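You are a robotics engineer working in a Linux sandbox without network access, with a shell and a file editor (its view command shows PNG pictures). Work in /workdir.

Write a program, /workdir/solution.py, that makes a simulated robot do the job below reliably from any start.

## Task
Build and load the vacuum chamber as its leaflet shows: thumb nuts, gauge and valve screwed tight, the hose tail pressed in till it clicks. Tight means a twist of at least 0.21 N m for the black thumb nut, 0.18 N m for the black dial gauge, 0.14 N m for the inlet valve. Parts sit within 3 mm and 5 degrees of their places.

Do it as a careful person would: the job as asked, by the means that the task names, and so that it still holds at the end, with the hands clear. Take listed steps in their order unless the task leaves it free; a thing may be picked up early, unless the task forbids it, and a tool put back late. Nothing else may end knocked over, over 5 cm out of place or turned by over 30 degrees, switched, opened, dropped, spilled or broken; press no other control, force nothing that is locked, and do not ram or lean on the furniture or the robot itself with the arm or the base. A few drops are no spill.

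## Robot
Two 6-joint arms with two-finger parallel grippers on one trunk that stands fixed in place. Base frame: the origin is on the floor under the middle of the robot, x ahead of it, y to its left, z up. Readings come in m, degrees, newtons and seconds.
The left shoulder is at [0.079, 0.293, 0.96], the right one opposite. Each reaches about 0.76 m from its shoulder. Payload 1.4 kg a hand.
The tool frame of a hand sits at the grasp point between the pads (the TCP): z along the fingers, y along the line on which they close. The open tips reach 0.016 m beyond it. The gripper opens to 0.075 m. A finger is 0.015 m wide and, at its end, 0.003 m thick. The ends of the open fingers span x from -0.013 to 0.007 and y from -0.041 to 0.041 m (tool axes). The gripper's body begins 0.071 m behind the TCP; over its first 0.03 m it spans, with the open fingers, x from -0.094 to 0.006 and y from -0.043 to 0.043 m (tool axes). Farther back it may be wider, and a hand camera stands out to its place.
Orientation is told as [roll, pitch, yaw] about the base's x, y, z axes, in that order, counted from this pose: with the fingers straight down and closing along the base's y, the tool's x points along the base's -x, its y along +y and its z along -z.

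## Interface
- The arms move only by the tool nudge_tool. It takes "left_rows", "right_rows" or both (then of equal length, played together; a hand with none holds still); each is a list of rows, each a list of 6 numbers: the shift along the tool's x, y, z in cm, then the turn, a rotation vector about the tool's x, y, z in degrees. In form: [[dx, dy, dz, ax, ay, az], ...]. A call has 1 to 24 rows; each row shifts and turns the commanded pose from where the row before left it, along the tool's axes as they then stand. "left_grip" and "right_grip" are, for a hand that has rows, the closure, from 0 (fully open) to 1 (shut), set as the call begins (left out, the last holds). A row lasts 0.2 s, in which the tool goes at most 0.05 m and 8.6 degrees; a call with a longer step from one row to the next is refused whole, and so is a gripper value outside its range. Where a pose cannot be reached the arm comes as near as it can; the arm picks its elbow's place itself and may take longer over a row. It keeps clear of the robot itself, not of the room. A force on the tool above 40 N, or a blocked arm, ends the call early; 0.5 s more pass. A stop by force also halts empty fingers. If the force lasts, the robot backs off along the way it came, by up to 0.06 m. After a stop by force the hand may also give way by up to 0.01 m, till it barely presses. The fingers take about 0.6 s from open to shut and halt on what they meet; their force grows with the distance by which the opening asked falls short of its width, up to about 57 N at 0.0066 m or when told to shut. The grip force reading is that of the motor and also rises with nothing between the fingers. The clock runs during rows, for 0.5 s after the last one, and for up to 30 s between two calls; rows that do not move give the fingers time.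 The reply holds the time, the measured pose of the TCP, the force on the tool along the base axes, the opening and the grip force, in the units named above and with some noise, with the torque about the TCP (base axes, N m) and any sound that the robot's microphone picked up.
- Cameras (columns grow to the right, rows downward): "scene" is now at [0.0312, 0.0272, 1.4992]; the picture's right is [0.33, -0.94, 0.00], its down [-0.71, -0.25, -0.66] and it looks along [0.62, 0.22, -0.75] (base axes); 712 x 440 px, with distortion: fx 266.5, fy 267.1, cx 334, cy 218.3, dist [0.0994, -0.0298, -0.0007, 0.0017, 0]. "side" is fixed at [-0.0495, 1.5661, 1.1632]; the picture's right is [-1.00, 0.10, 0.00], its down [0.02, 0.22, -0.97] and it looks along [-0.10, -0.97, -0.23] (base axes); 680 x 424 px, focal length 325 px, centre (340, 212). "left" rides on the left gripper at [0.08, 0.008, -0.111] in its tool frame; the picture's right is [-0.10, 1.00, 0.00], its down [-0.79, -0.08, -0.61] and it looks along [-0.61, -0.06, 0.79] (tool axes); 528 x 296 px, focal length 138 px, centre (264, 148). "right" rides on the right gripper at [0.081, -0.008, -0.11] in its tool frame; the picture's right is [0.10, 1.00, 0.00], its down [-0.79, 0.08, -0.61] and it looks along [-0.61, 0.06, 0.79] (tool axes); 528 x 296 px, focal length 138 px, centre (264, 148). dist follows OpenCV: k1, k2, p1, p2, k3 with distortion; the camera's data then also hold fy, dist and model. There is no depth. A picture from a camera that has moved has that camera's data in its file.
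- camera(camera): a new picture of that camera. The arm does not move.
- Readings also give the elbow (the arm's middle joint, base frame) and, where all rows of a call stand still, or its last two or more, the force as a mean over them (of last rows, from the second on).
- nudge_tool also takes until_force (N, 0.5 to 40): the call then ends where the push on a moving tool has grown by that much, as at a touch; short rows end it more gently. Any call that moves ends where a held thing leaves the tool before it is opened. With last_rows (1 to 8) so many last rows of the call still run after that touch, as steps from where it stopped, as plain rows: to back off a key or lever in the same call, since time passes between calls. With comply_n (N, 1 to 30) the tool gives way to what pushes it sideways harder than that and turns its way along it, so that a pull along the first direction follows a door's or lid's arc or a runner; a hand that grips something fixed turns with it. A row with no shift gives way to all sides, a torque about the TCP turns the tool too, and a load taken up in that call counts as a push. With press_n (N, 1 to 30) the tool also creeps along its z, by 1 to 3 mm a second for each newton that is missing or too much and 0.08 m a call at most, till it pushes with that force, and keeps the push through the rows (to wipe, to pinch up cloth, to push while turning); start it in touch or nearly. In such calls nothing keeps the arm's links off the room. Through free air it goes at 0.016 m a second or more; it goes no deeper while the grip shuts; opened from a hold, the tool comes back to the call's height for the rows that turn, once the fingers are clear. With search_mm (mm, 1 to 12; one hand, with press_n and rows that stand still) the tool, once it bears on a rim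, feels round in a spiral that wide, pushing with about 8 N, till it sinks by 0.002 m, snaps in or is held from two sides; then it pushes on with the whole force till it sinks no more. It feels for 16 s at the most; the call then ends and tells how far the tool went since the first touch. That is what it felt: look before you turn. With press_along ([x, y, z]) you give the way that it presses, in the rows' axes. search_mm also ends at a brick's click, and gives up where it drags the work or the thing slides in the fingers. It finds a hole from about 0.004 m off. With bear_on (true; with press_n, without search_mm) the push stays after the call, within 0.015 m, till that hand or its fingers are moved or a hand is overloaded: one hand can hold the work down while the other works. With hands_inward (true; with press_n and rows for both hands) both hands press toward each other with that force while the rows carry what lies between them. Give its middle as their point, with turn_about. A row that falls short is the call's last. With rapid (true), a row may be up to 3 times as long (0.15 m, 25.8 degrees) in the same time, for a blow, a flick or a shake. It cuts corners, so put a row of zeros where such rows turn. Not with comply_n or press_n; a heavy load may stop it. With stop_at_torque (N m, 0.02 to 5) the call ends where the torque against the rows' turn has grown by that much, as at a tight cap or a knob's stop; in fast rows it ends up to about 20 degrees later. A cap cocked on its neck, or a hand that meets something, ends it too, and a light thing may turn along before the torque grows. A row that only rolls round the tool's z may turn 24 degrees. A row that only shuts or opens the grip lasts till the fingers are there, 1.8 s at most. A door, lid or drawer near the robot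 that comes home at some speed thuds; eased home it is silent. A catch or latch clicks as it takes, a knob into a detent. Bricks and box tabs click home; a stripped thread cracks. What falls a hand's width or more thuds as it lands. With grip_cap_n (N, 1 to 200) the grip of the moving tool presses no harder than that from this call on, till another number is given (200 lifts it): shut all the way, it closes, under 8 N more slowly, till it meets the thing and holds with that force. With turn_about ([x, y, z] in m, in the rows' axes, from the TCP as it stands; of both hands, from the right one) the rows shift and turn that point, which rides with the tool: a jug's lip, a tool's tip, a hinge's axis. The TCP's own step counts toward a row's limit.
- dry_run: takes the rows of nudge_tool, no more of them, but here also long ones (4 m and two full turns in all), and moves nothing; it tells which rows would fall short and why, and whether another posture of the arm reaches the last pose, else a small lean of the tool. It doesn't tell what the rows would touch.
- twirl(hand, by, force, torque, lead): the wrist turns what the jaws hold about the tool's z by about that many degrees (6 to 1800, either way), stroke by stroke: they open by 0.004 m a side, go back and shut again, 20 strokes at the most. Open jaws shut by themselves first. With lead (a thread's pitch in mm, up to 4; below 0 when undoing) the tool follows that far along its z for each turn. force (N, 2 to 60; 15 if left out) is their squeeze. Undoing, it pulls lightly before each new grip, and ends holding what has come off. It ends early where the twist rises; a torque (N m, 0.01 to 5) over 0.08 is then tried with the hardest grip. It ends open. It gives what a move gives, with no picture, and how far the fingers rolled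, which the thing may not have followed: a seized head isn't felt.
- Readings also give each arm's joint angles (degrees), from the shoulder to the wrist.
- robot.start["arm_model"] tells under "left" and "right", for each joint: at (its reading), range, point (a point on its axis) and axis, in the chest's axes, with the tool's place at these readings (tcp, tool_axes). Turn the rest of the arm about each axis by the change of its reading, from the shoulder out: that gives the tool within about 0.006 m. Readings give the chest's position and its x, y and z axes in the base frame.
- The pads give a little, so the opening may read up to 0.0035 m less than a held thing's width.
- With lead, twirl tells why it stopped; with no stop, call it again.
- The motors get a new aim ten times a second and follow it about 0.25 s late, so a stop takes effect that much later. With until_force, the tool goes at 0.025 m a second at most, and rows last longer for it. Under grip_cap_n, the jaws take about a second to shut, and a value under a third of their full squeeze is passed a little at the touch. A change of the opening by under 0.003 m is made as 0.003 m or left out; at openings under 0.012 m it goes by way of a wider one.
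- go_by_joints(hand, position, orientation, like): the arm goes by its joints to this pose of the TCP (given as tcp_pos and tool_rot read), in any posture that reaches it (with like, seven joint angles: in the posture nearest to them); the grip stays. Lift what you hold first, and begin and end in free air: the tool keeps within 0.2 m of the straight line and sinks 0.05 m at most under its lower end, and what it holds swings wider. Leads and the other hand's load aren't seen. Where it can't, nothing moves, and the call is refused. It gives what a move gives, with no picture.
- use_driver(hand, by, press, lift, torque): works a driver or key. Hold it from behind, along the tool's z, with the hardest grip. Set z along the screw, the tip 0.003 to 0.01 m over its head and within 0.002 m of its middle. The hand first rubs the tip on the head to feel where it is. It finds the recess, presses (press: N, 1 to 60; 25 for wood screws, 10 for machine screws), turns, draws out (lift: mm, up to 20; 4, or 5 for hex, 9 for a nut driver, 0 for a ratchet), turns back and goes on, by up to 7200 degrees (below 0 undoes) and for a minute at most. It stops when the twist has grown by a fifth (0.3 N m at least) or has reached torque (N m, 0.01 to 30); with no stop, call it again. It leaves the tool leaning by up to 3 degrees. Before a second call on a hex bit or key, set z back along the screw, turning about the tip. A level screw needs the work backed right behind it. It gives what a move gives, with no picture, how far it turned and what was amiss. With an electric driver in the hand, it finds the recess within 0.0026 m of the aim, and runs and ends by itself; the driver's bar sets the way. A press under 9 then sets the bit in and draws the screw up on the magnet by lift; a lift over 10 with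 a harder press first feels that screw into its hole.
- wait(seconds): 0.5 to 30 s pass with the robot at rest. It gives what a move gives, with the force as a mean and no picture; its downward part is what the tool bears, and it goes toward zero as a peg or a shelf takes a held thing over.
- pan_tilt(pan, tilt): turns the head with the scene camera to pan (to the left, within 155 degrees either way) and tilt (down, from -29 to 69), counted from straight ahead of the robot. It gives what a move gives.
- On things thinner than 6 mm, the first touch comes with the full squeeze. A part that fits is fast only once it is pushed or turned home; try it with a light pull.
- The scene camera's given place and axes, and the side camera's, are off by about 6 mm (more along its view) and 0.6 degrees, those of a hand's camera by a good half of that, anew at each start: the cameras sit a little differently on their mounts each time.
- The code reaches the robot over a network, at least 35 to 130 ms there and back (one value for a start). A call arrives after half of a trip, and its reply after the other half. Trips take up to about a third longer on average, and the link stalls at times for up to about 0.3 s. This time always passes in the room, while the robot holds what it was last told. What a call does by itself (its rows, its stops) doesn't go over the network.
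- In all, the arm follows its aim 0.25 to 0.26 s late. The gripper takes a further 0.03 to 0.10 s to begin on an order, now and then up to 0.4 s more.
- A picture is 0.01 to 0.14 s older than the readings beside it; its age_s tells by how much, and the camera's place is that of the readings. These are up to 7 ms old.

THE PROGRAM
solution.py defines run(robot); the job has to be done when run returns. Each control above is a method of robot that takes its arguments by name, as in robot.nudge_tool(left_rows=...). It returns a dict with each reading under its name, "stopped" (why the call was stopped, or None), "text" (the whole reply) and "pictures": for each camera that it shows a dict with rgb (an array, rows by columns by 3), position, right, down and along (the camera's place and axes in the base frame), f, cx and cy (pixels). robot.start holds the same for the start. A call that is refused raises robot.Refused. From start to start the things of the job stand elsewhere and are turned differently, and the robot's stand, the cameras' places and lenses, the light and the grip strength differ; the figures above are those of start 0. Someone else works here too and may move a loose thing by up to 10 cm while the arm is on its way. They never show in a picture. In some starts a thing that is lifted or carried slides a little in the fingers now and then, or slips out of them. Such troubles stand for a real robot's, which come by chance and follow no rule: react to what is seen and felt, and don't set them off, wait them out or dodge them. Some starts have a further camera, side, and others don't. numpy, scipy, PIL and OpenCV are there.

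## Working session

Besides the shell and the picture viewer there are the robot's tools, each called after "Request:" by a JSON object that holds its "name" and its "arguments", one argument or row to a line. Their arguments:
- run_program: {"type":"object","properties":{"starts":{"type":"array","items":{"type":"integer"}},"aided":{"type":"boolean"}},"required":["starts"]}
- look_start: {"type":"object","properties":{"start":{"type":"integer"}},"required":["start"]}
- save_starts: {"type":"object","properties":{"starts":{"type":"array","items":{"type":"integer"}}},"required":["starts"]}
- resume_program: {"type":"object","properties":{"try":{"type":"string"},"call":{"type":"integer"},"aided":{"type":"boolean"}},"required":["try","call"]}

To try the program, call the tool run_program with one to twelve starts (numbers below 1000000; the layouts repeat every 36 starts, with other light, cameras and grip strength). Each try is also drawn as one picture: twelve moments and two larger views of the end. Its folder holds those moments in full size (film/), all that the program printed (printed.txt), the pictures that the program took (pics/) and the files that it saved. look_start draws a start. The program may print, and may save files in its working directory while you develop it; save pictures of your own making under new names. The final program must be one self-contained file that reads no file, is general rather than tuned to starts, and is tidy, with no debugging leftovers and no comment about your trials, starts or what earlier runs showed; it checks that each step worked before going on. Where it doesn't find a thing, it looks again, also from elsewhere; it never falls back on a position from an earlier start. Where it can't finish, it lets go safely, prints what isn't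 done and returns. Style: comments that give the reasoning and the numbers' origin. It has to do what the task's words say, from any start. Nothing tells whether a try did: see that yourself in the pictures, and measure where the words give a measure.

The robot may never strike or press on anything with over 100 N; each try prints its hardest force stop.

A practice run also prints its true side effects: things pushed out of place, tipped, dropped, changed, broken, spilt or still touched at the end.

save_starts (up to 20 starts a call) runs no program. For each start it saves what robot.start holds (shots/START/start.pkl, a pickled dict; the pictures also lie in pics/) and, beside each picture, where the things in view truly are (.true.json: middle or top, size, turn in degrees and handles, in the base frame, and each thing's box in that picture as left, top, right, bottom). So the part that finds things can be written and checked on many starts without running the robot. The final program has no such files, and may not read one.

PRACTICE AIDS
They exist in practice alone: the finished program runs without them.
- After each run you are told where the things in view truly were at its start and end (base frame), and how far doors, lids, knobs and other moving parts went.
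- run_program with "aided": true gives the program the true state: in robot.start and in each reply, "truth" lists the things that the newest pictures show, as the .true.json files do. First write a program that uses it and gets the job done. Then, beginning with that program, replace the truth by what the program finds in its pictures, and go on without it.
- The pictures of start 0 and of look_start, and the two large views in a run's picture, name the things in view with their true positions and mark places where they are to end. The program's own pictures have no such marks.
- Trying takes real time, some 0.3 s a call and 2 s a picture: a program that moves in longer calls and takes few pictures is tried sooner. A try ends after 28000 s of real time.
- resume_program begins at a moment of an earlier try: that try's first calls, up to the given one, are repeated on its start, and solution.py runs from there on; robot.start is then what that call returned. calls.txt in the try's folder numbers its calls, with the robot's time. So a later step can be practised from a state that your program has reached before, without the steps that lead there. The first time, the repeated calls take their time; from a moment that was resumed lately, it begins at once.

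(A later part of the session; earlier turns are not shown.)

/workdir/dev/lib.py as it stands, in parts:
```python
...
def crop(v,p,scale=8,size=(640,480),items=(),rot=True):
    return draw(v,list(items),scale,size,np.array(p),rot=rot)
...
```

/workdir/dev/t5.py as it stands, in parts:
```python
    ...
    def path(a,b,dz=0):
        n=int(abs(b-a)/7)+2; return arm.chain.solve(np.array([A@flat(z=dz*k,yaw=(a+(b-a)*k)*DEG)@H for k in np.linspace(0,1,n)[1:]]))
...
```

```bash
cd /workdir; ls runs/049_start121 | head; ls runs/049_start121/pics | wc -l; sed -n 1,5p runs/049_start121/calls.txt | cut -c1-250; cat src/m_screwing.py
```

```text
calls.txt
film
film.png
pics
printed.txt
solution.py
590
1 0.8 s go_by_joints
2 5.3 s nudge_tool
3 6.1 s go_by_joints
4 9.5 s nudge_tool
5 10.8 s pan_tilt


# ---------------------------------------------------------------------------
# Screwing and pressing. With the fingers upright the arms hardly reach the lid, so the
# hand stays leaned and circles the screw's axis, stroke by stroke.
# ---------------------------------------------------------------------------

TURNS = np.arange(-270, 271, 5) * DEG  # of the hand about a screw, counted from facing away from the shoulder
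QUICK, SLOW = 16 * DEG, 7.5 * DEG  # per row
# N m. Turning freely, the joints' friction reads 0 to 0.11; so a reading this much over "tight" proves it.
SURE_TWIST, AIMED_TWIST = 0.16, 0.20


class Thread:
    """How a kind of part is screwed: the twist that makes it tight (N m) and how that grows on its seat (N m a
    degree), pitch and way from where the thread takes it to just over its seat (mm), its pinch, the opening to
    swing back with (mm), and the turn after which its faces repeat (degrees; 0 for round)."""

    def __init__(self, tight, growth, pitch, way, pinch, opening, faces=0):
        self.tight, self.growth, self.pinch, self.faces = tight, growth / DEG, pinch, faces * DEG
        self.pitch, self.way, self.opening = pitch * MM / (2 * np.pi), way * MM, opening * MM


THREADS = {"nut": Thread(0.21, 0.007, 1.25, 7.1, (30, 4, 15), 52),
           "valve": Thread(0.14, 0.014, 1.3, 3.5, (19, 32, 43.7), 42),
           "gauge": Thread(0.18, 0.022, 1.3, 3.5, (22, 36, 52), 74, 90)}
RUNNING_SQUEEZE = 16  # N
BEAR_DOWN = pushing(-EZ, -EZ)


class Crank:
    """One arm's grip on an upright screw, and the range of turns that it can hold it at."""

    def __init__(self, arm, at, grip, space, opening):
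        self.arm, self.grip, self.at, self.lead, self.squeeze = arm, grip, at.copy(), np.zeros(3), 0
        out = at[:2] - arm.chain.root[:2]
        angles = np.arctan2(out[1], out[0]) + TURNS - yaw_of(grip.T @ pose(FINGERS_DOWN))
        q = np.stack([self.joints(angles), self.joints(angles, LIFT * EZ)])
        able = arm.room(q).min(0) > 5 * DEG
        able[able] = space.clearance(q[0, able], opening) > 2 * MM
        runs = [list(run) for good, run in itertools.groupby(range(len(angles)), lambda k: able[k]) if good]
        run = max(runs, key=lambda run: len(run) - 0.01 * abs(TURNS[run].mean()), default=[0])
        self.low, self.high = angles[run[0]], angles[run[-1]]
        self.span = self.high - self.low

    def joints(self, angles, shift=0.0):
        poses = np.tile(np.eye(4), (len(angles), 1, 1))
        poses[:, :3, :3], poses[:, :3, 3] = about(2, np.asarray(angles)), self.at + shift
        return self.arm.chain.solve(poses @ self.grip.T)

    @property
    def angle(self):
        middle = (self.low + self.high) / 2
        return middle + wrapped(yaw_of(self.arm.tool @ inverse(self.grip.T)) - middle)

    @property
    def point(self):
        return inverse(self.grip.T)[:3, 3]

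    @property
    def off_axis(self):
        return apply(self.arm.tool, self.point) - self.at

    def swing(self, to, shift, step, **options):
        """Circle the axis to an angle, `step` a row, and end `shift` from it."""
        count = int(max(abs(to - self.angle) / step, norm(shift - self.off_axis) / (4 * MM))) + 2
        speed = np.minimum(np.minimum(np.arange(count) + 1, count - np.arange(count)), 2.0)
        share = np.cumsum(speed) / speed.sum()
        path = self.joints(self.angle + share * (to - self.angle), self.off_axis + np.outer(share, shift - self.off_axis))
        if np.isnan(path).any():
            raise Failed(f"out of the {self.arm.side} arm's reach")
        self.arm.follow(path, at=self.point, rapid=True, **options)

    def swing_back(self, to, opening):
        """With open fingers. Each swing ends off the axis by much the same, so the next one is led by that."""
        self.arm.set_opening(opening)
        self.swing(to, self.lead, QUICK, wait=True)
        self.lead, self.squeeze = np.clip(self.lead - 0.6 * self.off_axis, -5 * MM, 5 * MM), 0
        self.centre(to)

    def centre(self, angle):
        lead = np.zeros(3)
        for _ in range(5):
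            note("     off", self.off_axis * 1000, (self.angle - angle) / DEG)  #dev
            if norm(self.off_axis[:2]) > 4.5 * MM:
                self.swing(angle, lead, SLOW)
                lead = lead - 0.6 * self.off_axis
            elif abs(self.off_axis[2]) > 4 * MM:
                self.arm.swing_to(self.arm.tool[2, 3] - self.off_axis[2])
            else:
                return
        raise Failed(f"the {self.arm.side} hand does not get round the screw")


class Screwing(Arranging):
    def best_crank(self, thing):
        thread, things = THREADS[thing.kind], self.standing([thing])
        cranks = [Crank(arm, thing.T[:3, 3], Grip((0, 0), 90 * DEG, lean, *thread.pinch), Space(arm, things), thread.opening)
                  for arm in self.arms for lean in LEANS[1:]]
        crank = max(cranks, key=lambda crank: min(crank.span, 200 * DEG) - abs(crank.grip.lean - 20 * DEG))
        if crank.span < max(thread.faces + 10 * DEG, 25 * DEG):
            raise Failed(f"neither hand can turn the {thing.kind}")
        return crank

    def start_angle(self, crank, thing):
        """The farthest back that the fingers can take a screw."""
        faces = THREADS[thing.kind].faces
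        return crank.high - ((crank.high - yaw_of(thing.T)) % faces if faces else 0)

    def take_up(self, thing):
        """Bring the open fingers of the better hand round a screw."""
        crank, thread = self.best_crank(thing), THREADS[thing.kind]
        arm, angles = crank.arm, np.linspace(crank.low, crank.high, 7)
        note("CRANK", thing.kind, arm.side, crank.span / DEG, crank.grip.lean / DEG)  #dev
        self.make_room(arm, np.vstack([crank.joints(angles), crank.joints(angles, LIFT * EZ)]))
        arm.set_opening(thread.opening)
        self.arrive(arm, crank.joints([self.start_angle(crank, thing)], LIFT * EZ)[0])
        view = self.look(arm)
        correction = self.anchored(view, self.one("base"))
        yaws = np.arange(-24, 25, 8) * DEG if thread.faces else [0]
        fit = max((self.fit([view], thing, (0.5, 0.5, 2, 0.5, 0.5, 5), thing.T @ flat(yaw=yaw)) for yaw in yaws),
                  key=lambda fit: fit.match - 0.3 * abs(yaw_of(fit.T @ inverse(thing.T))))
        note("  screw", (fit.T[:3, 3] - thing.T[:3, 3]) * 1000, turn_vector(fit.T @ inverse(thing.T)) / DEG, fit.match, fit.seen)  #dev
        if fit.match > 0.25 * thing.plainness:  # else the grip will tell whether it is there
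            thing.T = flat(*thing.T[:3, 3], yaw_of(fit.T))
        crank.at = apply(inverse(correction), thing.T[:3, 3])
        crank.swing(self.start_angle(crank, thing), np.zeros(3), SLOW)
        crank.centre(self.start_angle(crank, thing))
        return crank

    def turn_by(self, crank, thing, angle, squeeze, step):
        """Turn a screw in by up to this angle, with a new grip if need be; returns the twist read at the end."""
        thread, arm = THREADS[thing.kind], crank.arm
        if crank.angle - crank.low < min(angle, 20 * DEG):
            crank.swing_back(self.start_angle(crank, thing), thread.opening)
        start, closing = crank.angle, squeeze != crank.squeeze
        angle, crank.squeeze = min(angle, start - crank.low), squeeze
        sink = np.clip(thing.slack, 0, thread.pitch * angle)
        if closing and not arm.at_ease:
            arm.rest()
        arm.set_opening(0)
        try:
            crank.swing(start - angle, crank.off_axis * [1, 1, 0] - sink * EZ, step, push=BEAR_DOWN, wait=closing,
                        hold=2 if step == SLOW else 0, grip_cap_n=squeeze)
        finally:
            thing.T = lifted(thing.T, -sink) @ flat(yaw=crank.angle - start)
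            thing.slack -= thread.pitch * (start - crank.angle)
            crank.at[2] -= sink
        note("   turned", thing.kind, (thread.way - thing.slack) / thread.pitch / DEG, "lag", (angle - start + crank.angle) / DEG, "Mz", arm.reading("moment")[2], "F", arm.reading("contact_force"), "off", crank.off_axis * 1000, arm.opening * 1000)  #dev
        if arm.opening < crank.grip.width - 5 * MM or norm(crank.off_axis[:2]) > 12 * MM:
            raise Failed(f"the fingers have slipped off the {thing.kind}")
        if thread.faces:  # its faces lie against the pads
            thing.T = nearest_turn(flat(*thing.T[:3, 3], crank.angle), thing.T, round(2 * np.pi / thread.faces))
        return arm.reading("moment")[2]

    def screw(self, thing, tighten=True):
        """Run a screw down with a grip that would slip before the thread strips, then tighten it in short steps.

        Returns how far it was turned.
        """
        thread, crank, slack = THREADS[thing.kind], self.take_up(thing), thing.slack
        while thing.slack > thread.pitch * 20 * DEG:
            self.turn_by(crank, thing, thing.slack / thread.pitch, RUNNING_SQUEEZE, QUICK)
        while tighten:
            if thing.slack < -thread.way - 3 * MM:  # it may not have followed the light grip at all
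                raise Failed(f"the {thing.kind} turns without getting tight")
            angle = np.clip((thread.tight + AIMED_TWIST - thing.twist) / thread.growth, 8 * DEG, 50 * DEG)
            thing.twist = self.turn_by(crank, thing, angle, FULL_SQUEEZE, SLOW)
            tighten = thing.twist < thread.tight + SURE_TWIST
        crank.arm.rest()
        crank.arm.grip(thread.opening)
        crank.arm.rise(LIFT)
        return (slack - thing.slack) / thread.pitch

    def press_home(self, tail):
        """Press the hose tail, which stands in the valve, harder and harder till it clicks."""
        poses, *rest = self.on_table(tail)
        plan = best_plan(self.arms, tail, [(self.random.permutation(poses)[:12], *rest)])  # each try differs
        if not plan.arm:
            raise Failed("neither hand can press the hose tail")
        arm, point = plan.arm, (self.reach_for(plan, tail, side_room=6 * MM) @ inverse(plan.grip.T))[:3, 3]
        self.close_on(arm, tail, plan.grip)
        read, clicked = arm.read(), self.link.heard()
        for force in range(14, 51, 6):
            arm.bear(read, point, -force * EZ)
            clicked = self.link.heard("click", "snap")
            note("   press", force, (arm.chain.tool(arm.read()) - arm.chain.tool(read))[:3, 3] * 1000, arm.reading("contact_force"), arm.opening * 1000)  #dev
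            if clicked or norm(arm.reading("contact_force")) > 32:  # the robot stops at 40 N
                break
        arm.bear(read, point, 0 * EZ)
        fast = clicked or self.stands_pull(arm, tail)
        arm.rest()
        arm.grip(20 * MM)
        arm.rise(LIFT + 10 * MM)
        if not fast:
            raise Failed("the hose tail does not click in")

    def stands_pull(self, arm, tail):
        """Pull with so light a grip that the fingers slide up a tail that is fast; a loose one comes along."""
        other = self.other(arm)
        eyes = [arm] + [other] * self.watch(other, apply(tail.T, tail.corners), arm.tool @ arm.mount)
        arm.rest()
        arm.grip(16 * MM)
        arm.grip(0, grip_cap_n=2)
        arm.rise(8 * MM)
        views = [self.look(hand) for hand in eyes]
        for view in views:
            self.anchored(view, self.one("base"))
        home = self.one("valve").T @ pose(at=VALVE_TOP * MM * EZ)
        fit = max((self.fit(views, tail, (1, 1, 1, 2, 2, 1), lifted(home, by * MM), (2, 1.5, 1.5)) for by in range(0, 15, 2)),
                  key=lambda fit: fit.match)
        note("   pulled", (fit.T - home)[:3, 3] * 1000, fit.match)  #dev
        return fit.T[2, 3] - home[2, 3] < 2 * MM
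```

```bash
cd /workdir && cat src/ib_seeking.py
```

```text
# ---------------------------------------------------------------------------
# Finding a part again after it has fallen or has been moved. What differs from the first
# pictures, and has its colours, tells where to look; two close pictures tell how it lies.
# ---------------------------------------------------------------------------

HUES = {**{kind: paint[0][0] for kind, (_, paint) in PAINT.items()},
        **dict.fromkeys(("washer", "sinker", "lid"), "haze grey white"),
        "blank": "maple red", "ring": "blue grey", "base": "blue grey white", "tube": "haze grey wood",
        "valve": "brass maple red grey", "gauge": "black white grey brass",
        "tail": "brass brass maple"}  # from afar, thin brass blurs to maple's colour
SEARCH_STEP = 3 * MM  # about a pixel of the head's camera
PROPPED = {"blank": (25, 50, 72), "tail": (70, 115)}  # further tilts at which a part may lie against something


def hue_share(view, kind, pixels):
    if kind not in view.hues:
        view.hues[kind] = sum(map(colour_shares(view).get, HUES[kind].split()))
    return sample(view.hues[kind], pixels) * view.usable(pixels)


def changes(view, before, places):
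    """How surely the places look different in two pictures; a pixel's shift between them doesn't count."""
    now, then = sample(view.colour(), view.project(places)), before.project(places)
    low, high = (sample(spread(before.colour(), np.ones((3, 3))), then) for spread in (cv2.erode, cv2.dilate))
    differs = norm(np.maximum(np.maximum(low - now, now - high), 0) * [1, 2, 2])
    return np.where(before.usable(then), np.minimum(differs / 10, 1), 0.5)


def cheapest(places, costs, apart):
    """Costs and places, the cheapest first, no two nearer than `apart`."""
    costs = costs.copy()
    while costs.min() < np.inf:
        place = places[costs.argmin()]
        yield costs.min(), place
        costs[norm(places - place) < apart] = np.inf


def reach_to(arm, points):
    return norm(points[..., :2] - arm.chain.root[:2])


class Seeking(Cell):
    def nearer_arm(self, thing):
        return min(self.arms, key=lambda arm: reach_to(arm, thing.T[:3, 3]))

    def on_floor(self, places, known):
        """The places brought to what a part would lie on there: the table, or a wide, flat thing."""
        places = places * [1, 1, 0] + TABLE * EZ
        for thing in known:
            if thing.kind in ("tray", "base", "lid", "battens", "stand"):
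                plate = thing.body[0]
                over = plate.sideways(apply(inverse(thing.T), places)[..., :2]) < 0
                places[..., 2] = np.maximum(places[..., 2], over * (thing.T[2, 3] + plate.high))
        return places

    def lookouts(self):
        """Ever new pictures of the table: from the head, then from the hands."""
        yield self.look_over()
        behind = self.one("base").T[:3, 3] + 0.12 * EX  # what the chamber hides from the head
        for arm in self.arms:
            if self.watch(arm, behind + around(30, 0) * MM, pose(at=behind + EX), steep=True):
                yield self.look(arm)
        for turn_number in range(1, len(HEAD_TURNS)):
            yield self.look_over(turn_number)
        for arm, place in itertools.product(self.arms, SURVEY[::2]):
            with contextlib.suppress(Failed):
                self.go(arm, self.posture(arm, place), 0.035)
                yield self.look(arm)

    def in_sight(self, view, places, thing):
        hiding = [(t.solids, t.T) for t in self.standing([thing])] + view.hands
        return view.usable(view.project(places)) & unhidden(places, view.T[:3, 3], hiding)

    def blots(self, view, places, thing):
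        """How much each of a grid of places looks like a lost part in a picture."""
        before = min(self.first_views, key=lambda first: norm(first.T[:3, 3] - view.T[:3, 3]))
        odds = changes(view, before, places) * hue_share(view, thing.kind, view.project(places))
        odds[odds > 0.1] *= self.in_sight(view, places[odds > 0.1], thing)
        # A blot of the part's own size counts; a wider one is something else.
        width = thing.size.max() / 2.5 / SEARCH_STEP
        return (cv2.GaussianBlur(odds, (0, 0), width) - cv2.GaussianBlur(odds, (0, 0), 3 * width)).ravel()

    def misleading(self, places, thing):
        """Which of a grid of places are beside something else that has a lost part's colours."""
        first, hues = self.first_views[0], set(HUES[thing.kind].split())
        alike = cv2.dilate(hue_share(first, thing.kind, first.project(places)), np.ones((9, 9))) > 0.5
        for other in self.standing([thing]):
            if hues.intersection(HUES.get(other.kind, "").split()):
                alike |= other.shadow_distance(places) < 8 * MM
        return alike.ravel()

    def sightings(self, thing, lost_at, views):
        """Ever new places where a lost part may lie: the likeliest, by all the views so far that show them."""
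        low, high = WORKSPACE
        xs, ys = (np.arange(a, b, SEARCH_STEP) for a, b in zip((self.front, low[1]), (high[0], self.left_end)))
        floor = self.on_floor(grid(xs, ys, 0), self.standing([thing]))
        places = floor + max(thing.size.min() / 2, 2 * MM) * EZ
        rows, blots = places.reshape(len(ys), len(xs), 3), []
        prior = np.where(self.misleading(rows, thing), 0.2, 1) / (1 + (norm(floor - lost_at) / 0.3) ** 2)
        for lookout in self.lookouts():
            views.append(lookout)
            blots += [self.blots(view, rows, thing) for view in views[len(blots):]]
            some = np.flatnonzero(np.max(blots, 0) > 0.03)
            if len(some):
                showing = sum(self.in_sight(view, places[some], thing) for view in views)
                tried = sum(norm(floor[some] - place) < 0.6 * thing.size.max() + 12 * MM for place in thing.searched)
                merits = (prior * np.maximum(blots, 0).sum(0))[some] / (showing + 1) * 0.2 ** tried
                thing.searched += (floor[some[merits.argmax()]],)
                note("  sightings", merits.max(), thing.searched[-1] * 1000)  #dev
                yield thing.searched[-1]

    def can_lie(self, thing, T, filling):
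        """Whether a part, given by points that fill it, would rest on something at T, and not inside anything."""
        points, known = apply(T, filling), [t for t in self.standing([thing]) if t.kind != "unknown"]
        gaps = np.array([points[:, 2] - TABLE] + [t.distance(points, 10 * MM) for t in known])
        depths = -gaps[[True] + [bool(t.solids) for t in known]].min(0)
        sunk = (depths > 3 * MM).mean() > 0.25 or (T[2, 2] < -0.7 and depths.max() > 6 * MM)  # upright, it may be in a hole
        twins = [norm(apply(t.T, t.middle) - apply(T, t.middle)) for t in known if t.kind == thing.kind]
        return gaps.min() < 6 * MM and not sunk and min(twins, default=1) > np.median(thing.size) / 2

    def lying_guesses(self, view, thing, place):
        """For each way in which a part can lie, the four poses near a place that suit a picture's edges best."""
        others, guesses = self.hiding(thing), []
        for rest in thing.rests() + [turn(tilt * DEG * EY) for tilt in PROPPED.get(thing.kind, ())]:
            slid = []
            for T in thing.laid_out(rest, place, 15 * DEG):
                outline = Outline(view, thing.solids, T, others)
                if len(outline.at) > 5:
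                    shift, merit = outline.best_slide(T, 10 * MM + thing.size.max() / 3)
                    slid.append((merit, shifted(T, shift)))
            guesses += [T for _, T in sorted(slid, key=lambda guess: -guess[0])[:4]]
        return guesses

    def lying_fit(self, views, thing, place, last):
        """How a part lies near a place, if not as it did `last`: (how well that matches, its pose)."""
        def near(T, to=place, within=25 * MM + thing.size.max() / 2):
            return norm((apply(T, thing.middle) - to)[:2]) < within

        former, filling = [last, thing.taken_from[0], thing.home], self.random.uniform(*thing.bounds, (2000, 3))
        filling = filling[thing.distance(apply(thing.T, filling), MM) < 0]
        others = self.hiding(thing)

        def rated(T, propped):
            """Each edge found speaks for a pose and each missing one against; a propped pose needs more."""
            spread = level_spread(T, (6, 6, 6, 10, 10, 10) if propped else (5, 5, 1.5, 1, 1, 8))
            fit = Fit(views, thing.solids, T, spread, others, (7, 5, 3, 2, 1.5, 1.5)[not propped:])
            outlines = [o for o in (Outline(view, thing.solids, fit.T, others) for view in views) if len(o.at)]
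            if fit.seen < 0.3 or not outlines or not near(fit.T) or not self.can_lie(thing, fit.T, filling):
                return -np.inf, 0.0, T
            hue = np.hstack([hue_share(o.view, thing.kind, o.at + 1.5 * o.normals) for o in outlines]).mean()
            seen = sum(len(o.at) / o.whole for o in outlines) / len(views)
            match = fit.match / np.sqrt(thing.plainness) * min(hue / 0.4, 1) * min(seen / 0.4, 1)
            return (match - 0.3 - 0.1 * propped) * sum(o.weights.sum() for o in outlines), match, fit.T

        fits, foot = [(-np.inf, 0.0, last)], place
        for view, starts in ((views[0], list(filter(near, former))), (views[-1], [])):  # then round the best so far
            # The tray's outline is the same either way round.
            fits += [rated(T, propped) for T in starts + self.lying_guesses(view, thing, foot)
                     for propped in (False, True) if thing.kind != "tray" or T[:3, 0] @ last[:3, 0] > 0]
            _, match, T = max(fits, key=lambda fit: fit[0])
            foot = np.r_[apply(T, thing.middle)[:2], apply(T, thing.corners)[:, 2].min()] if match > 0.25 else place
        leaders = []
        for _, match, T in sorted(fits, key=lambda fit: -fit[0]):
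            leaders += [T] * bool(match > 0.25 and all(tilt_of(inverse(T) @ other) > 40 * DEG for other in leaders))
        if thing.kind == "tail":  # turned end for end about its collar, it looks much the same
            leaders = [U for T in leaders for U in (T, T @ pose(turn(np.pi * EX), thing.solids[0].high * EZ))]
        # A fit may suit only one picture, and be too near to that camera or too far.
        for T, view, step in itertools.product(leaders[:3], views, (-8, -4, 0, 4, 8)):
            fits.append(rated(shifted(T, step * MM * unit(apply(T, thing.middle) - view.T[:3, 3])), True))
        for attempt in range(27):  # shake the best three, ever less
            T = sorted(fits, key=lambda fit: -fit[0])[attempt % 3][2] @ pose(at=thing.middle)
            shake = self.random.normal(0, np.repeat([5 * MM, 16 * DEG], 3)) * (1 - attempt / 27)
            fits.append(rated(T @ nudged(shake) @ pose(at=-thing.middle), True))
        self.all_fits = fits  #dev
        _, match, T = max(fits, key=lambda fit: fit[0])
        if not any(near(T, apply(old, thing.middle), thing.size.max() / 2) for old in former):
            # Edges that were there from the start belong to something else.
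            before = Fit(nearest_views(self.first_views, T, 3)[1:], thing.solids, T, (3, 3, 2, 1, 1, 1), reaches=(2, 1.5))
            match -= max(before.match - 0.15, 0)
        return match, T

    def keep_off(self, thing, place, radius):
        """While a part is sought, the hands stay over the height that it may have near a place."""
        height = max(15 * MM, *(np.ptp(thing.corners @ rest[2]) for rest in thing.rests()))
        room = Round((thing.size.max() / 2 + radius) / MM, (-400, height / MM))
        self.things = self.things + [Thing("unknown", flat(*place), [room])]

    def close_views(self, thing, place, last):
        """Two pictures of a place, taken across each other."""
        points, views = place + around(thing.size.max() / 2 + 10 * MM, 10 * MM), []
        nearer = min(self.arms, key=lambda arm: reach_to(arm, place))
        if norm((apply(last, thing.middle) - place)[:2]) > MM or apply(last, thing.corners)[:, 2].min() > place[2] + 15 * MM:
            thing.T = thing.laid_out(np.eye(3), place)[0]
        self.keep_off(thing, place, 15 * MM)
        for arm in (nearer, nearer, self.other(nearer), self.other(nearer)):
            if len(views) < 2:
                with contextlib.suppress(Failed):
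                    self.park(self.other(arm))
                if self.watch(arm, points, views[0].T if views else pose(at=place + EX), steep=True, sought=thing):
                    views.append(self.look(arm))
        return views

    def best_find(self, thing):
        """The best fit of a part at the places where it may have got to: (how well that matches, its pose)."""
        last, lost_at = thing.T, self.on_floor(apply(thing.T, thing.middle), self.standing([thing]))
        best, views, known = (0.0, last), [], self.things
        for view, gone in itertools.product(self.first_views, known):
            if norm((gone.T - gone.first_T)[:3, 3]) > 20 * MM:  # the first pictures don't tell what it hid
                view.cover(apply(inverse(view.T) @ gone.first_T, gone.corners), 3)
        self.keep_off(thing, np.r_[lost_at[:2], TABLE], 0.1)
        self.things += [Thing("unknown", last, thing.body)] * (thing.fitted or thing.on_tray)
        try:
            for place in itertools.chain([lost_at], itertools.islice(self.sightings(thing, lost_at, views), 9)):
                close = self.close_views(thing, place, last)
                views += close
                if close:
                    best = max(best, self.lying_fit(close, thing, place, last), key=lambda found: found[0])
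                note("  inspected", thing.kind, place * 1000, best[0], fmt(best[1]))  #dev
                stayed = norm(apply(best[1], thing.middle) - apply(last, thing.middle)) < 3.5 * MM and not thing.sought
                if best[0] > (0.5 if stayed else 0.65):  # other things' edges can match by 0.6
                    thing.searched = ()
                    break
        finally:
            self.things, thing.T = known, last
        return best[0], thing.right_way_up(best[1])

    def locate(self, thing):
        """Search for a part. One that was built in counts as there unless it is plainly seen elsewhere."""
        last, (match, T) = thing.T, self.best_find(thing)
        shift = apply(T, thing.middle) - apply(last, thing.middle)
        least = (4 if thing.kind == "lid" else 7) * DEG  # off its stand, the lid leans on the boss under it
        tipped = tilt_of(inverse(T) @ last) > np.clip(6 * MM / thing.size.max(), least, 20 * DEG)
        as_before = abs(shift[2]) < 3.5 * MM and not tipped and not toppled(last)
        seated, thing.sought = thing.on_tray or thing.fitted, True
        if match < (0.6 if seated else 0.45) or (seated and as_before and norm(shift) < 3.5 * MM):
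            return
        thing.on_tray = thing.fitted = False
        if as_before:
            self.set_pose(thing, T)
        else:
            thing.T = T
```

```bash
cd /workdir && ls runs/049_start121/pics | tail -4; cat runs/049_start121/pics/$(ls runs/049_start121/pics | grep json | tail -1) | head -c 600; echo; cat > dev/sheet.py <<'E'
import sys,glob,cv2,numpy as np,json,os
def pics(run):
    calls=[l.split() for l in open(f'/workdir/runs/{run}/calls.txt')]
    cams=[(int(c[0]),float(c[1])) for c in calls if c[3]=='camera']
    fs=sorted(glob.glob(f'/workdir/runs/{run}/pics/*.png'),key=lambda f:int(os.path.basename(f).split('_')[0]))
    fs=[f for f in fs if not os.path.basename(f).startswith('000')]
    return fs,cams
def sheet(run,idx,cols=5,crop=(132,60,396,296),scale=1.2):
    fs,cams=pics(run); ims=[]
    for i in idx:
        im=cv2.imread(fs[i])
        size=(int((crop[2]-crop[0])*scale),int((crop[3]-crop[1])*scale))
        im=cv2.resize(im if 'scene' in fs[i] else im[crop[1]:crop[3],crop[0]:crop[2]],size,interpolation=cv2.INTER_CUBIC)
        cv2.putText(im,f"{i} {os.path.basename(fs[i])[:-4]} c{cams[i][0]} {cams[i][1]:.0f}s",(2,12),0,0.42,(0,255,255),1); ims.append(im)
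    while len(ims)%cols: ims.append(ims[0]*0)
    if os.path.exists('/tmp/m.png'): os.remove('/tmp/m.png')
    cv2.imwrite('/tmp/m.png',np.vstack([np.hstack(ims[k:k+cols]) for k in range(0,len(ims),cols)]))
if __name__=='__main__':
    a=sys.argv; fs,cams=pics(a[1]); print(len(fs),len(cams))
    sheet(a[1],eval(a[2]),*(eval(x) for x in a[3:]))
E
python dev/sheet.py 049_start127 "range(150,240,3)" 6 "(132,40,396,250)" 1.0
```

```text
978_left.json
978_left.png
996_left.json
996_left.png
{"position": [0.4449, 0.0348, 0.9721], "right": [-0.6278, 0.7676, 0.1285], "down": [0.2968, 0.0836, 0.9512], "along": [0.7195, 0.6353, -0.2804], "f": 137.8, "cx": 264.0, "cy": 148.0, "age_s": 0.093}
245 245
```

View /tmp/m.png

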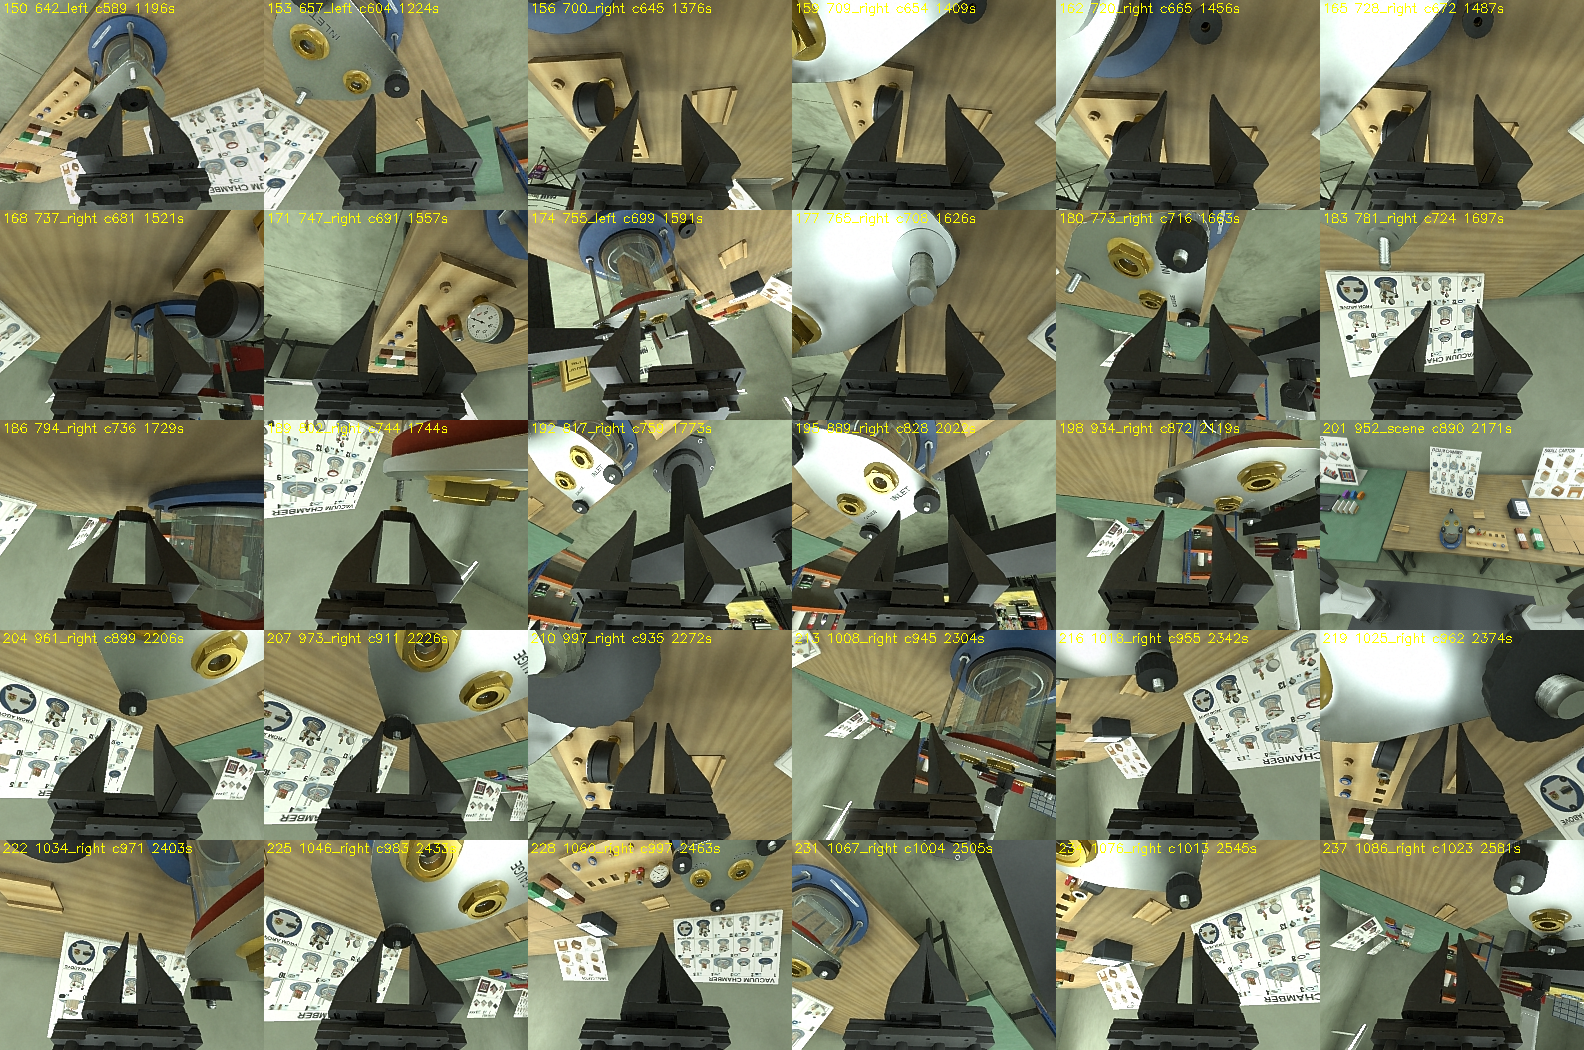

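```bash
cd /workdir && cat > dev/tl.py <<'E'
import sys,itertools
calls=[l.split() for l in open(f'/workdir/runs/{sys.argv[1]}/calls.txt')]
a,b=int(sys.argv[2]),int(sys.argv[3]); k=-1; out=[]
for i,c in enumerate(calls):
    if c[3]=='camera': k+=1
    if a<=int(c[0])<=b:
        dt=float(calls[i+1][1])-float(c[1]) if i+1<len(calls) else 0
        out.append(f'[P{k} c{c[0]}]' if c[3]=='camera' else f'{c[3][0]}{dt:.1f}')
print(' '.join(out))
E
python dev/tl.py 049_start127 736 915; python dev/sheet.py 049_start127 "range(188,208)" 5 "(110,10,418,220)" 1.0; cp /tmp/m.png /tmp/a.png;  python dev/sheet.py 049_start121 "range(180,295,4)" 6 "(132,40,396,250)" 1.0
```

```text
[P186 c736] n1.0 n0.2 [P187 c739] n2.9 n0.1 [P188 c742] n0.1 [P189 c744] n2.3 n3.0 n1.6 n1.9 n0.8 n1.0 n2.6 n0.1 [P190 c753] n0.1 [P191 c755] n0.8 n5.9 n0.2 [P192 c759] n0.1 [P193 c761] n0.8 g0.1 [P194 c764] n0.9 n4.6 n4.0 n2.1 n4.8 n4.1 n4.6 n4.0 n0.8 n4.7 n4.0 n4.9 n4.2 n2.0 n1.9 n2.0 n4.7 n4.0 n4.7 n4.0 n2.0 n4.6 n4.2 n4.7 n4.0 n4.9 n4.0 n4.9 n4.0 n4.7 n4.0 n4.7 n4.0 n4.6 n4.1 n4.8 n4.0 n4.3 n0.8 n2.4 n4.1 n3.2 n2.8 n2.5 n4.0 n0.8 n3.2 n2.9 n2.2 n4.0 n0.9 n3.2 n2.8 n2.3 n4.0 n3.2 n2.5 n0.8 n1.2 n2.5 n5.7 n2.1 n0.1 [P195 c828] n3.2 n2.6 n2.5 n1.8 n0.8 n1.2 n2.5 n5.6 n5.5 n1.2 n0.8 g0.1 [P196 c841] n3.3 n2.8 n2.8 n0.9 n1.2 n2.4 n5.7 n1.0 n5.5 n2.5 n0.1 [P197 c853] n2.2 n2.2 n2.3 n2.4 n2.2 n2.2 n2.1 n2.0 n2.0 n0.8 n2.3 n0.8 n0.8 n1.3 n2.6 n2.3 n0.9 g0.1 [P198 c872] n2.2 n2.1 n2.0 n2.0 n2.8 n0.8 n0.8 n1.2 n2.5 n3.5 n0.2 [P199 c884] n2.0 n0.2 [P200 c887] n1.3 p0.2 [P201 c890] n1.7 n0.1 [P202 c893] n2.8 n0.1 [P203 c896] n1.4 n0.1 [P204 c899] n0.1 [P205 c901] n2.2 n1.8 n1.7 n2.4 n2.2 n2.2 n0.1 [P206 c909] n0.1 [P207 c911] n0.8 n1.0 n2.3 n1.8
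245 245
291 291Traceback (most recent call last):
  File "/workdir/dev/sheet.py", line 20, in <module>
    sheet(a[1],eval(a[2]),*(eval(x) for x in a[3:]))
    ~~~~~^^^^^^^^^^^^^^^^^^^^^^^^^^^^^^^^^^^^^^^^^^^
  File "/workdir/dev/sheet.py", line 11, in sheet
    im=cv2.imread(fs[i])
                  ~~^^^
IndexError: list index out of range
```

View /tmp/a.png

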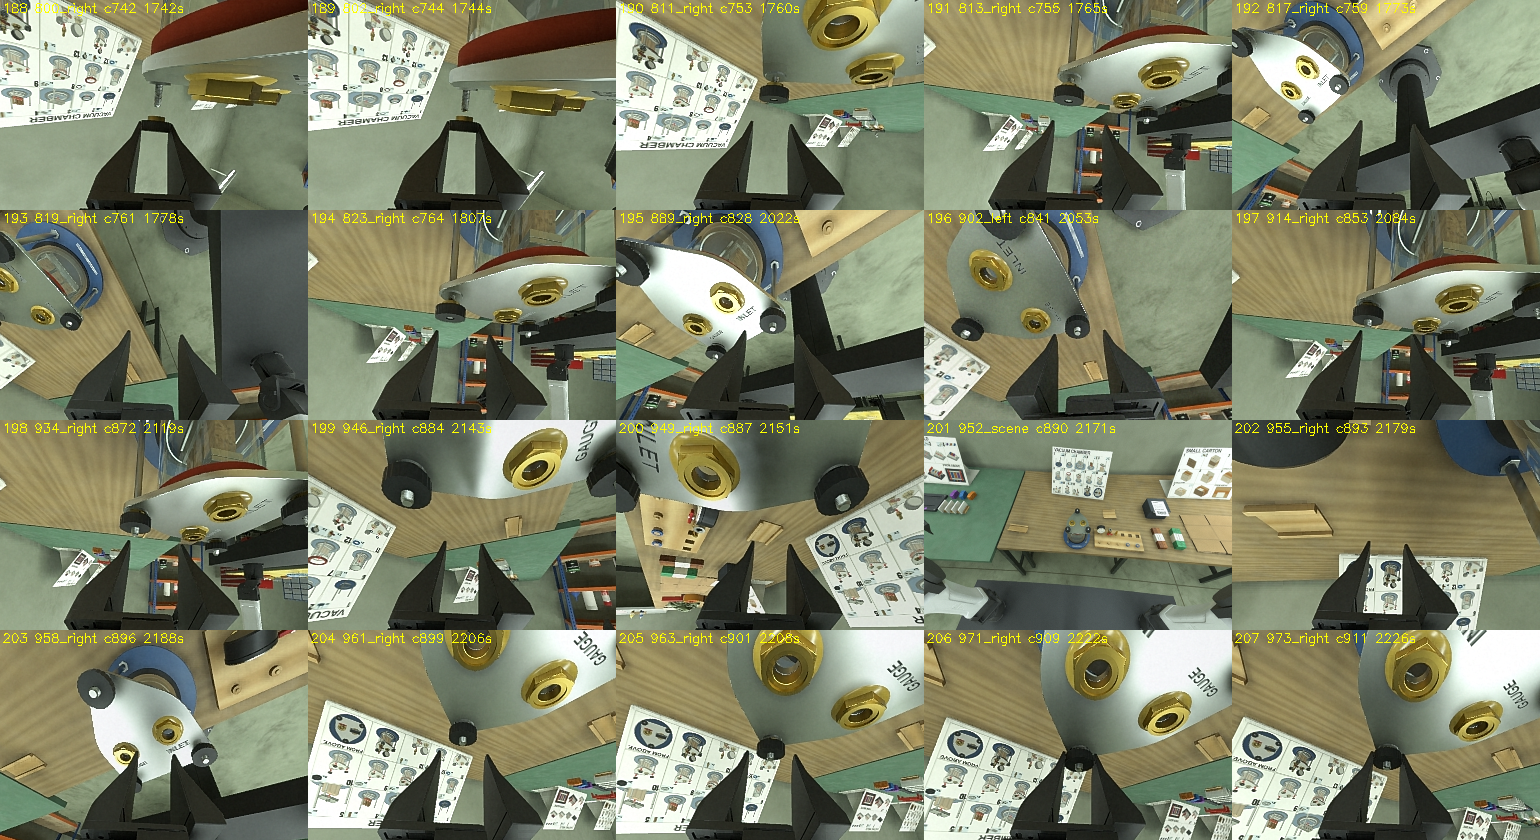

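View /tmp/m.png

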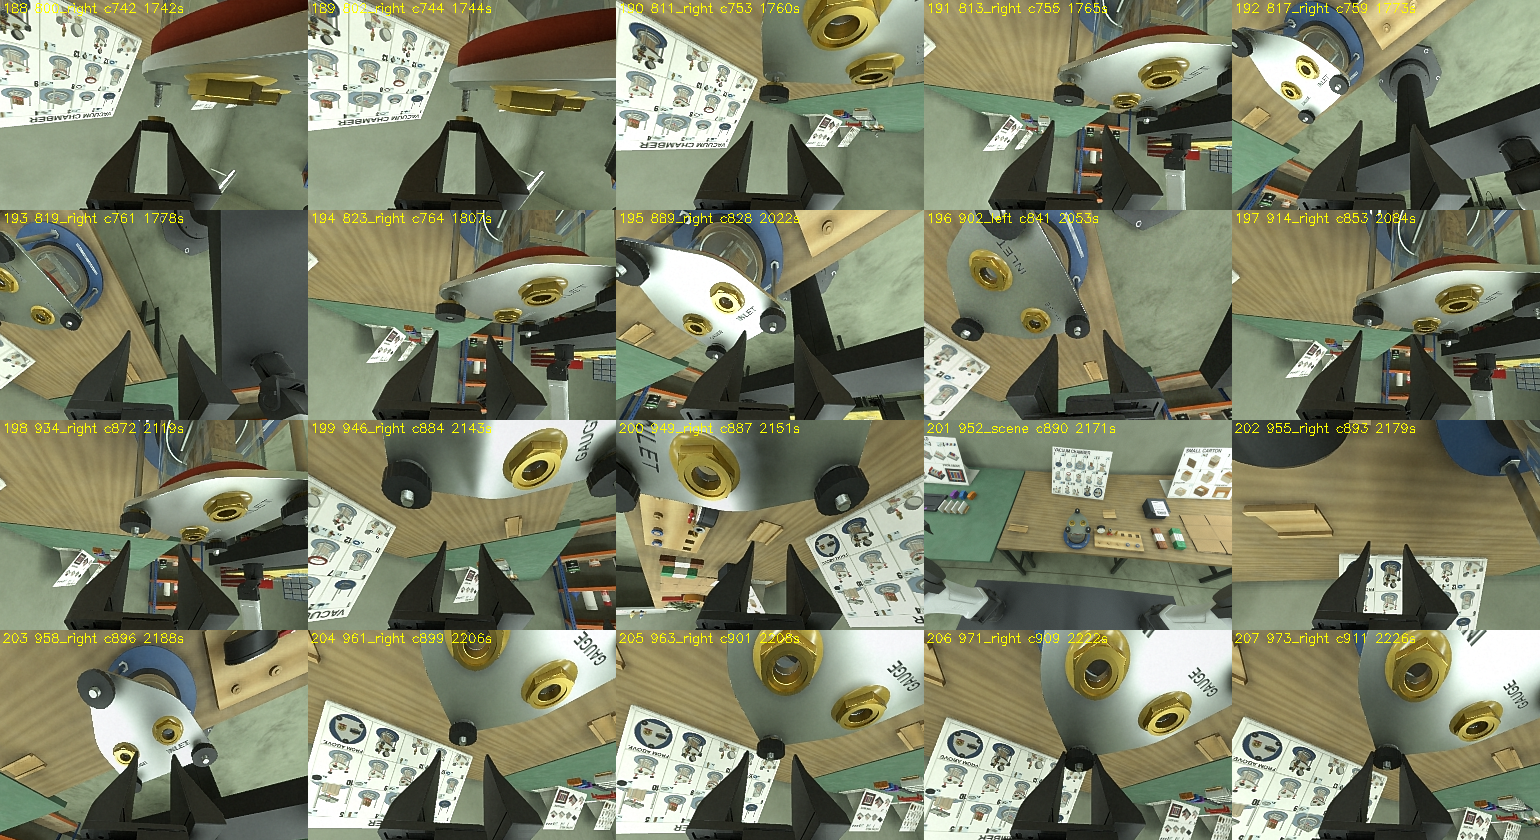

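```bash
cd /workdir && rm -f /tmp/m.png; python dev/sheet.py 049_start121 "range(172,291,4)" 6 "(132,40,396,250)" 1.0; python dev/tl.py 049_start121 760 1010
```

```text
291 291
n0.1 [P180 c761] n0.1 [P181 c763] n2.9 n0.1 [P182 c766] n0.1 [P183 c768] n2.2 n3.1 n1.6 n1.6 n0.8 n1.3 n2.6 n0.1 [P184 c777] n0.2 [P185 c779] n4.8 n4.3 n5.0 n4.3 n5.3 n4.2 n4.8 n4.3 n5.0 n4.3 n4.8 n4.3 n5.0 n4.2 n4.9 n4.2 n4.9 n4.2 n4.8 n4.3 n4.8 n4.3 n5.0 n4.2 n4.7 n0.8 n1.2 n2.5 n4.8 n0.1 [P186 c810] n2.5 n0.8 n0.2 [P187 c814] n0.1 [P188 c816] n0.8 n1.1 p0.1 [P189 c820] n1.1 n0.1 [P190 c823] n0.1 [P191 c825] n0.9 g0.1 [P192 c828] n0.1 [P193 c830] n1.0 n2.3 n1.6 n2.4 n2.0 n0.2 [P194 c837] n0.8 n0.1 [P195 c840] n2.9 n0.1 [P196 c843] n2.0 n0.1 [P197 c846] n1.1 n2.0 n2.2 n2.2 n2.9 n1.6 n1.6 n0.9 n1.7 n2.6 n0.1 [P198 c858] n1.2 n0.1 [P199 c861] n5.6 n5.1 n5.6 n5.1 n6.1 n5.0 n5.6 n5.1 n5.6 n5.0 n5.7 n5.0 n5.9 n5.0 n5.6 n5.1 n5.6 n5.1 n5.0 n0.8 n1.3 n2.4 n4.7 n0.1 [P200 c886] n0.1 [P201 c888] n1.0 n2.0 n1.9 n1.6 n2.4 n0.1 [P202 c895] n0.1 [P203 c897] n2.8 n0.1 [P204 c900] n1.0 n1.0 n1.0 n1.9 n1.8 n0.1 [P205 c907] n2.3 n2.2 n3.0 n1.7 n1.6 n0.8 n1.2 n2.8 n0.1 [P206 c917] n0.9 g0.1 [P207 c920] n4.6 n4.2 n4.9 n4.0 n4.8 n4.1 n0.8 n6.2 n0.8 n1.2 n2.5 n0.8 n5.6 n2.0 n0.9 g0.1 [P208 c937] n4.3 n0.8 g0.8 n1.4 n2.4 n0.9 n5.4 n0.1 [P209 c946] n2.5 n0.1 [P210 c949] n1.1 p0.1 [P211 c952] n2.1 n0.1 [P212 c955] n0.9 n0.1 [P213 c958] n0.1 [P214 c960] [P215 c961] n0.1 [P216 c963] n1.3 n1.3 p0.1 [P217 c967] n1.6 n0.1 [P218 c970] n2.5 n0.1 [P219 c973] n0.1 [P220 c975] n0.8 n4.6 n4.1 n4.8 n4.0 n4.7 n4.0 n0.8 n4.7 n4.0 n0.8 n4.7 n4.0 n0.8 n4.6 n4.1 n0.8 n4.3 n0.9 g0.8 n1.2 n2.5 n0.9 n1.9 n0.8 g0.1 [P221 c1002] n2.0 n4.4 n0.8 g0.8 n1.3 n2.4 n0.8 n4.6
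```

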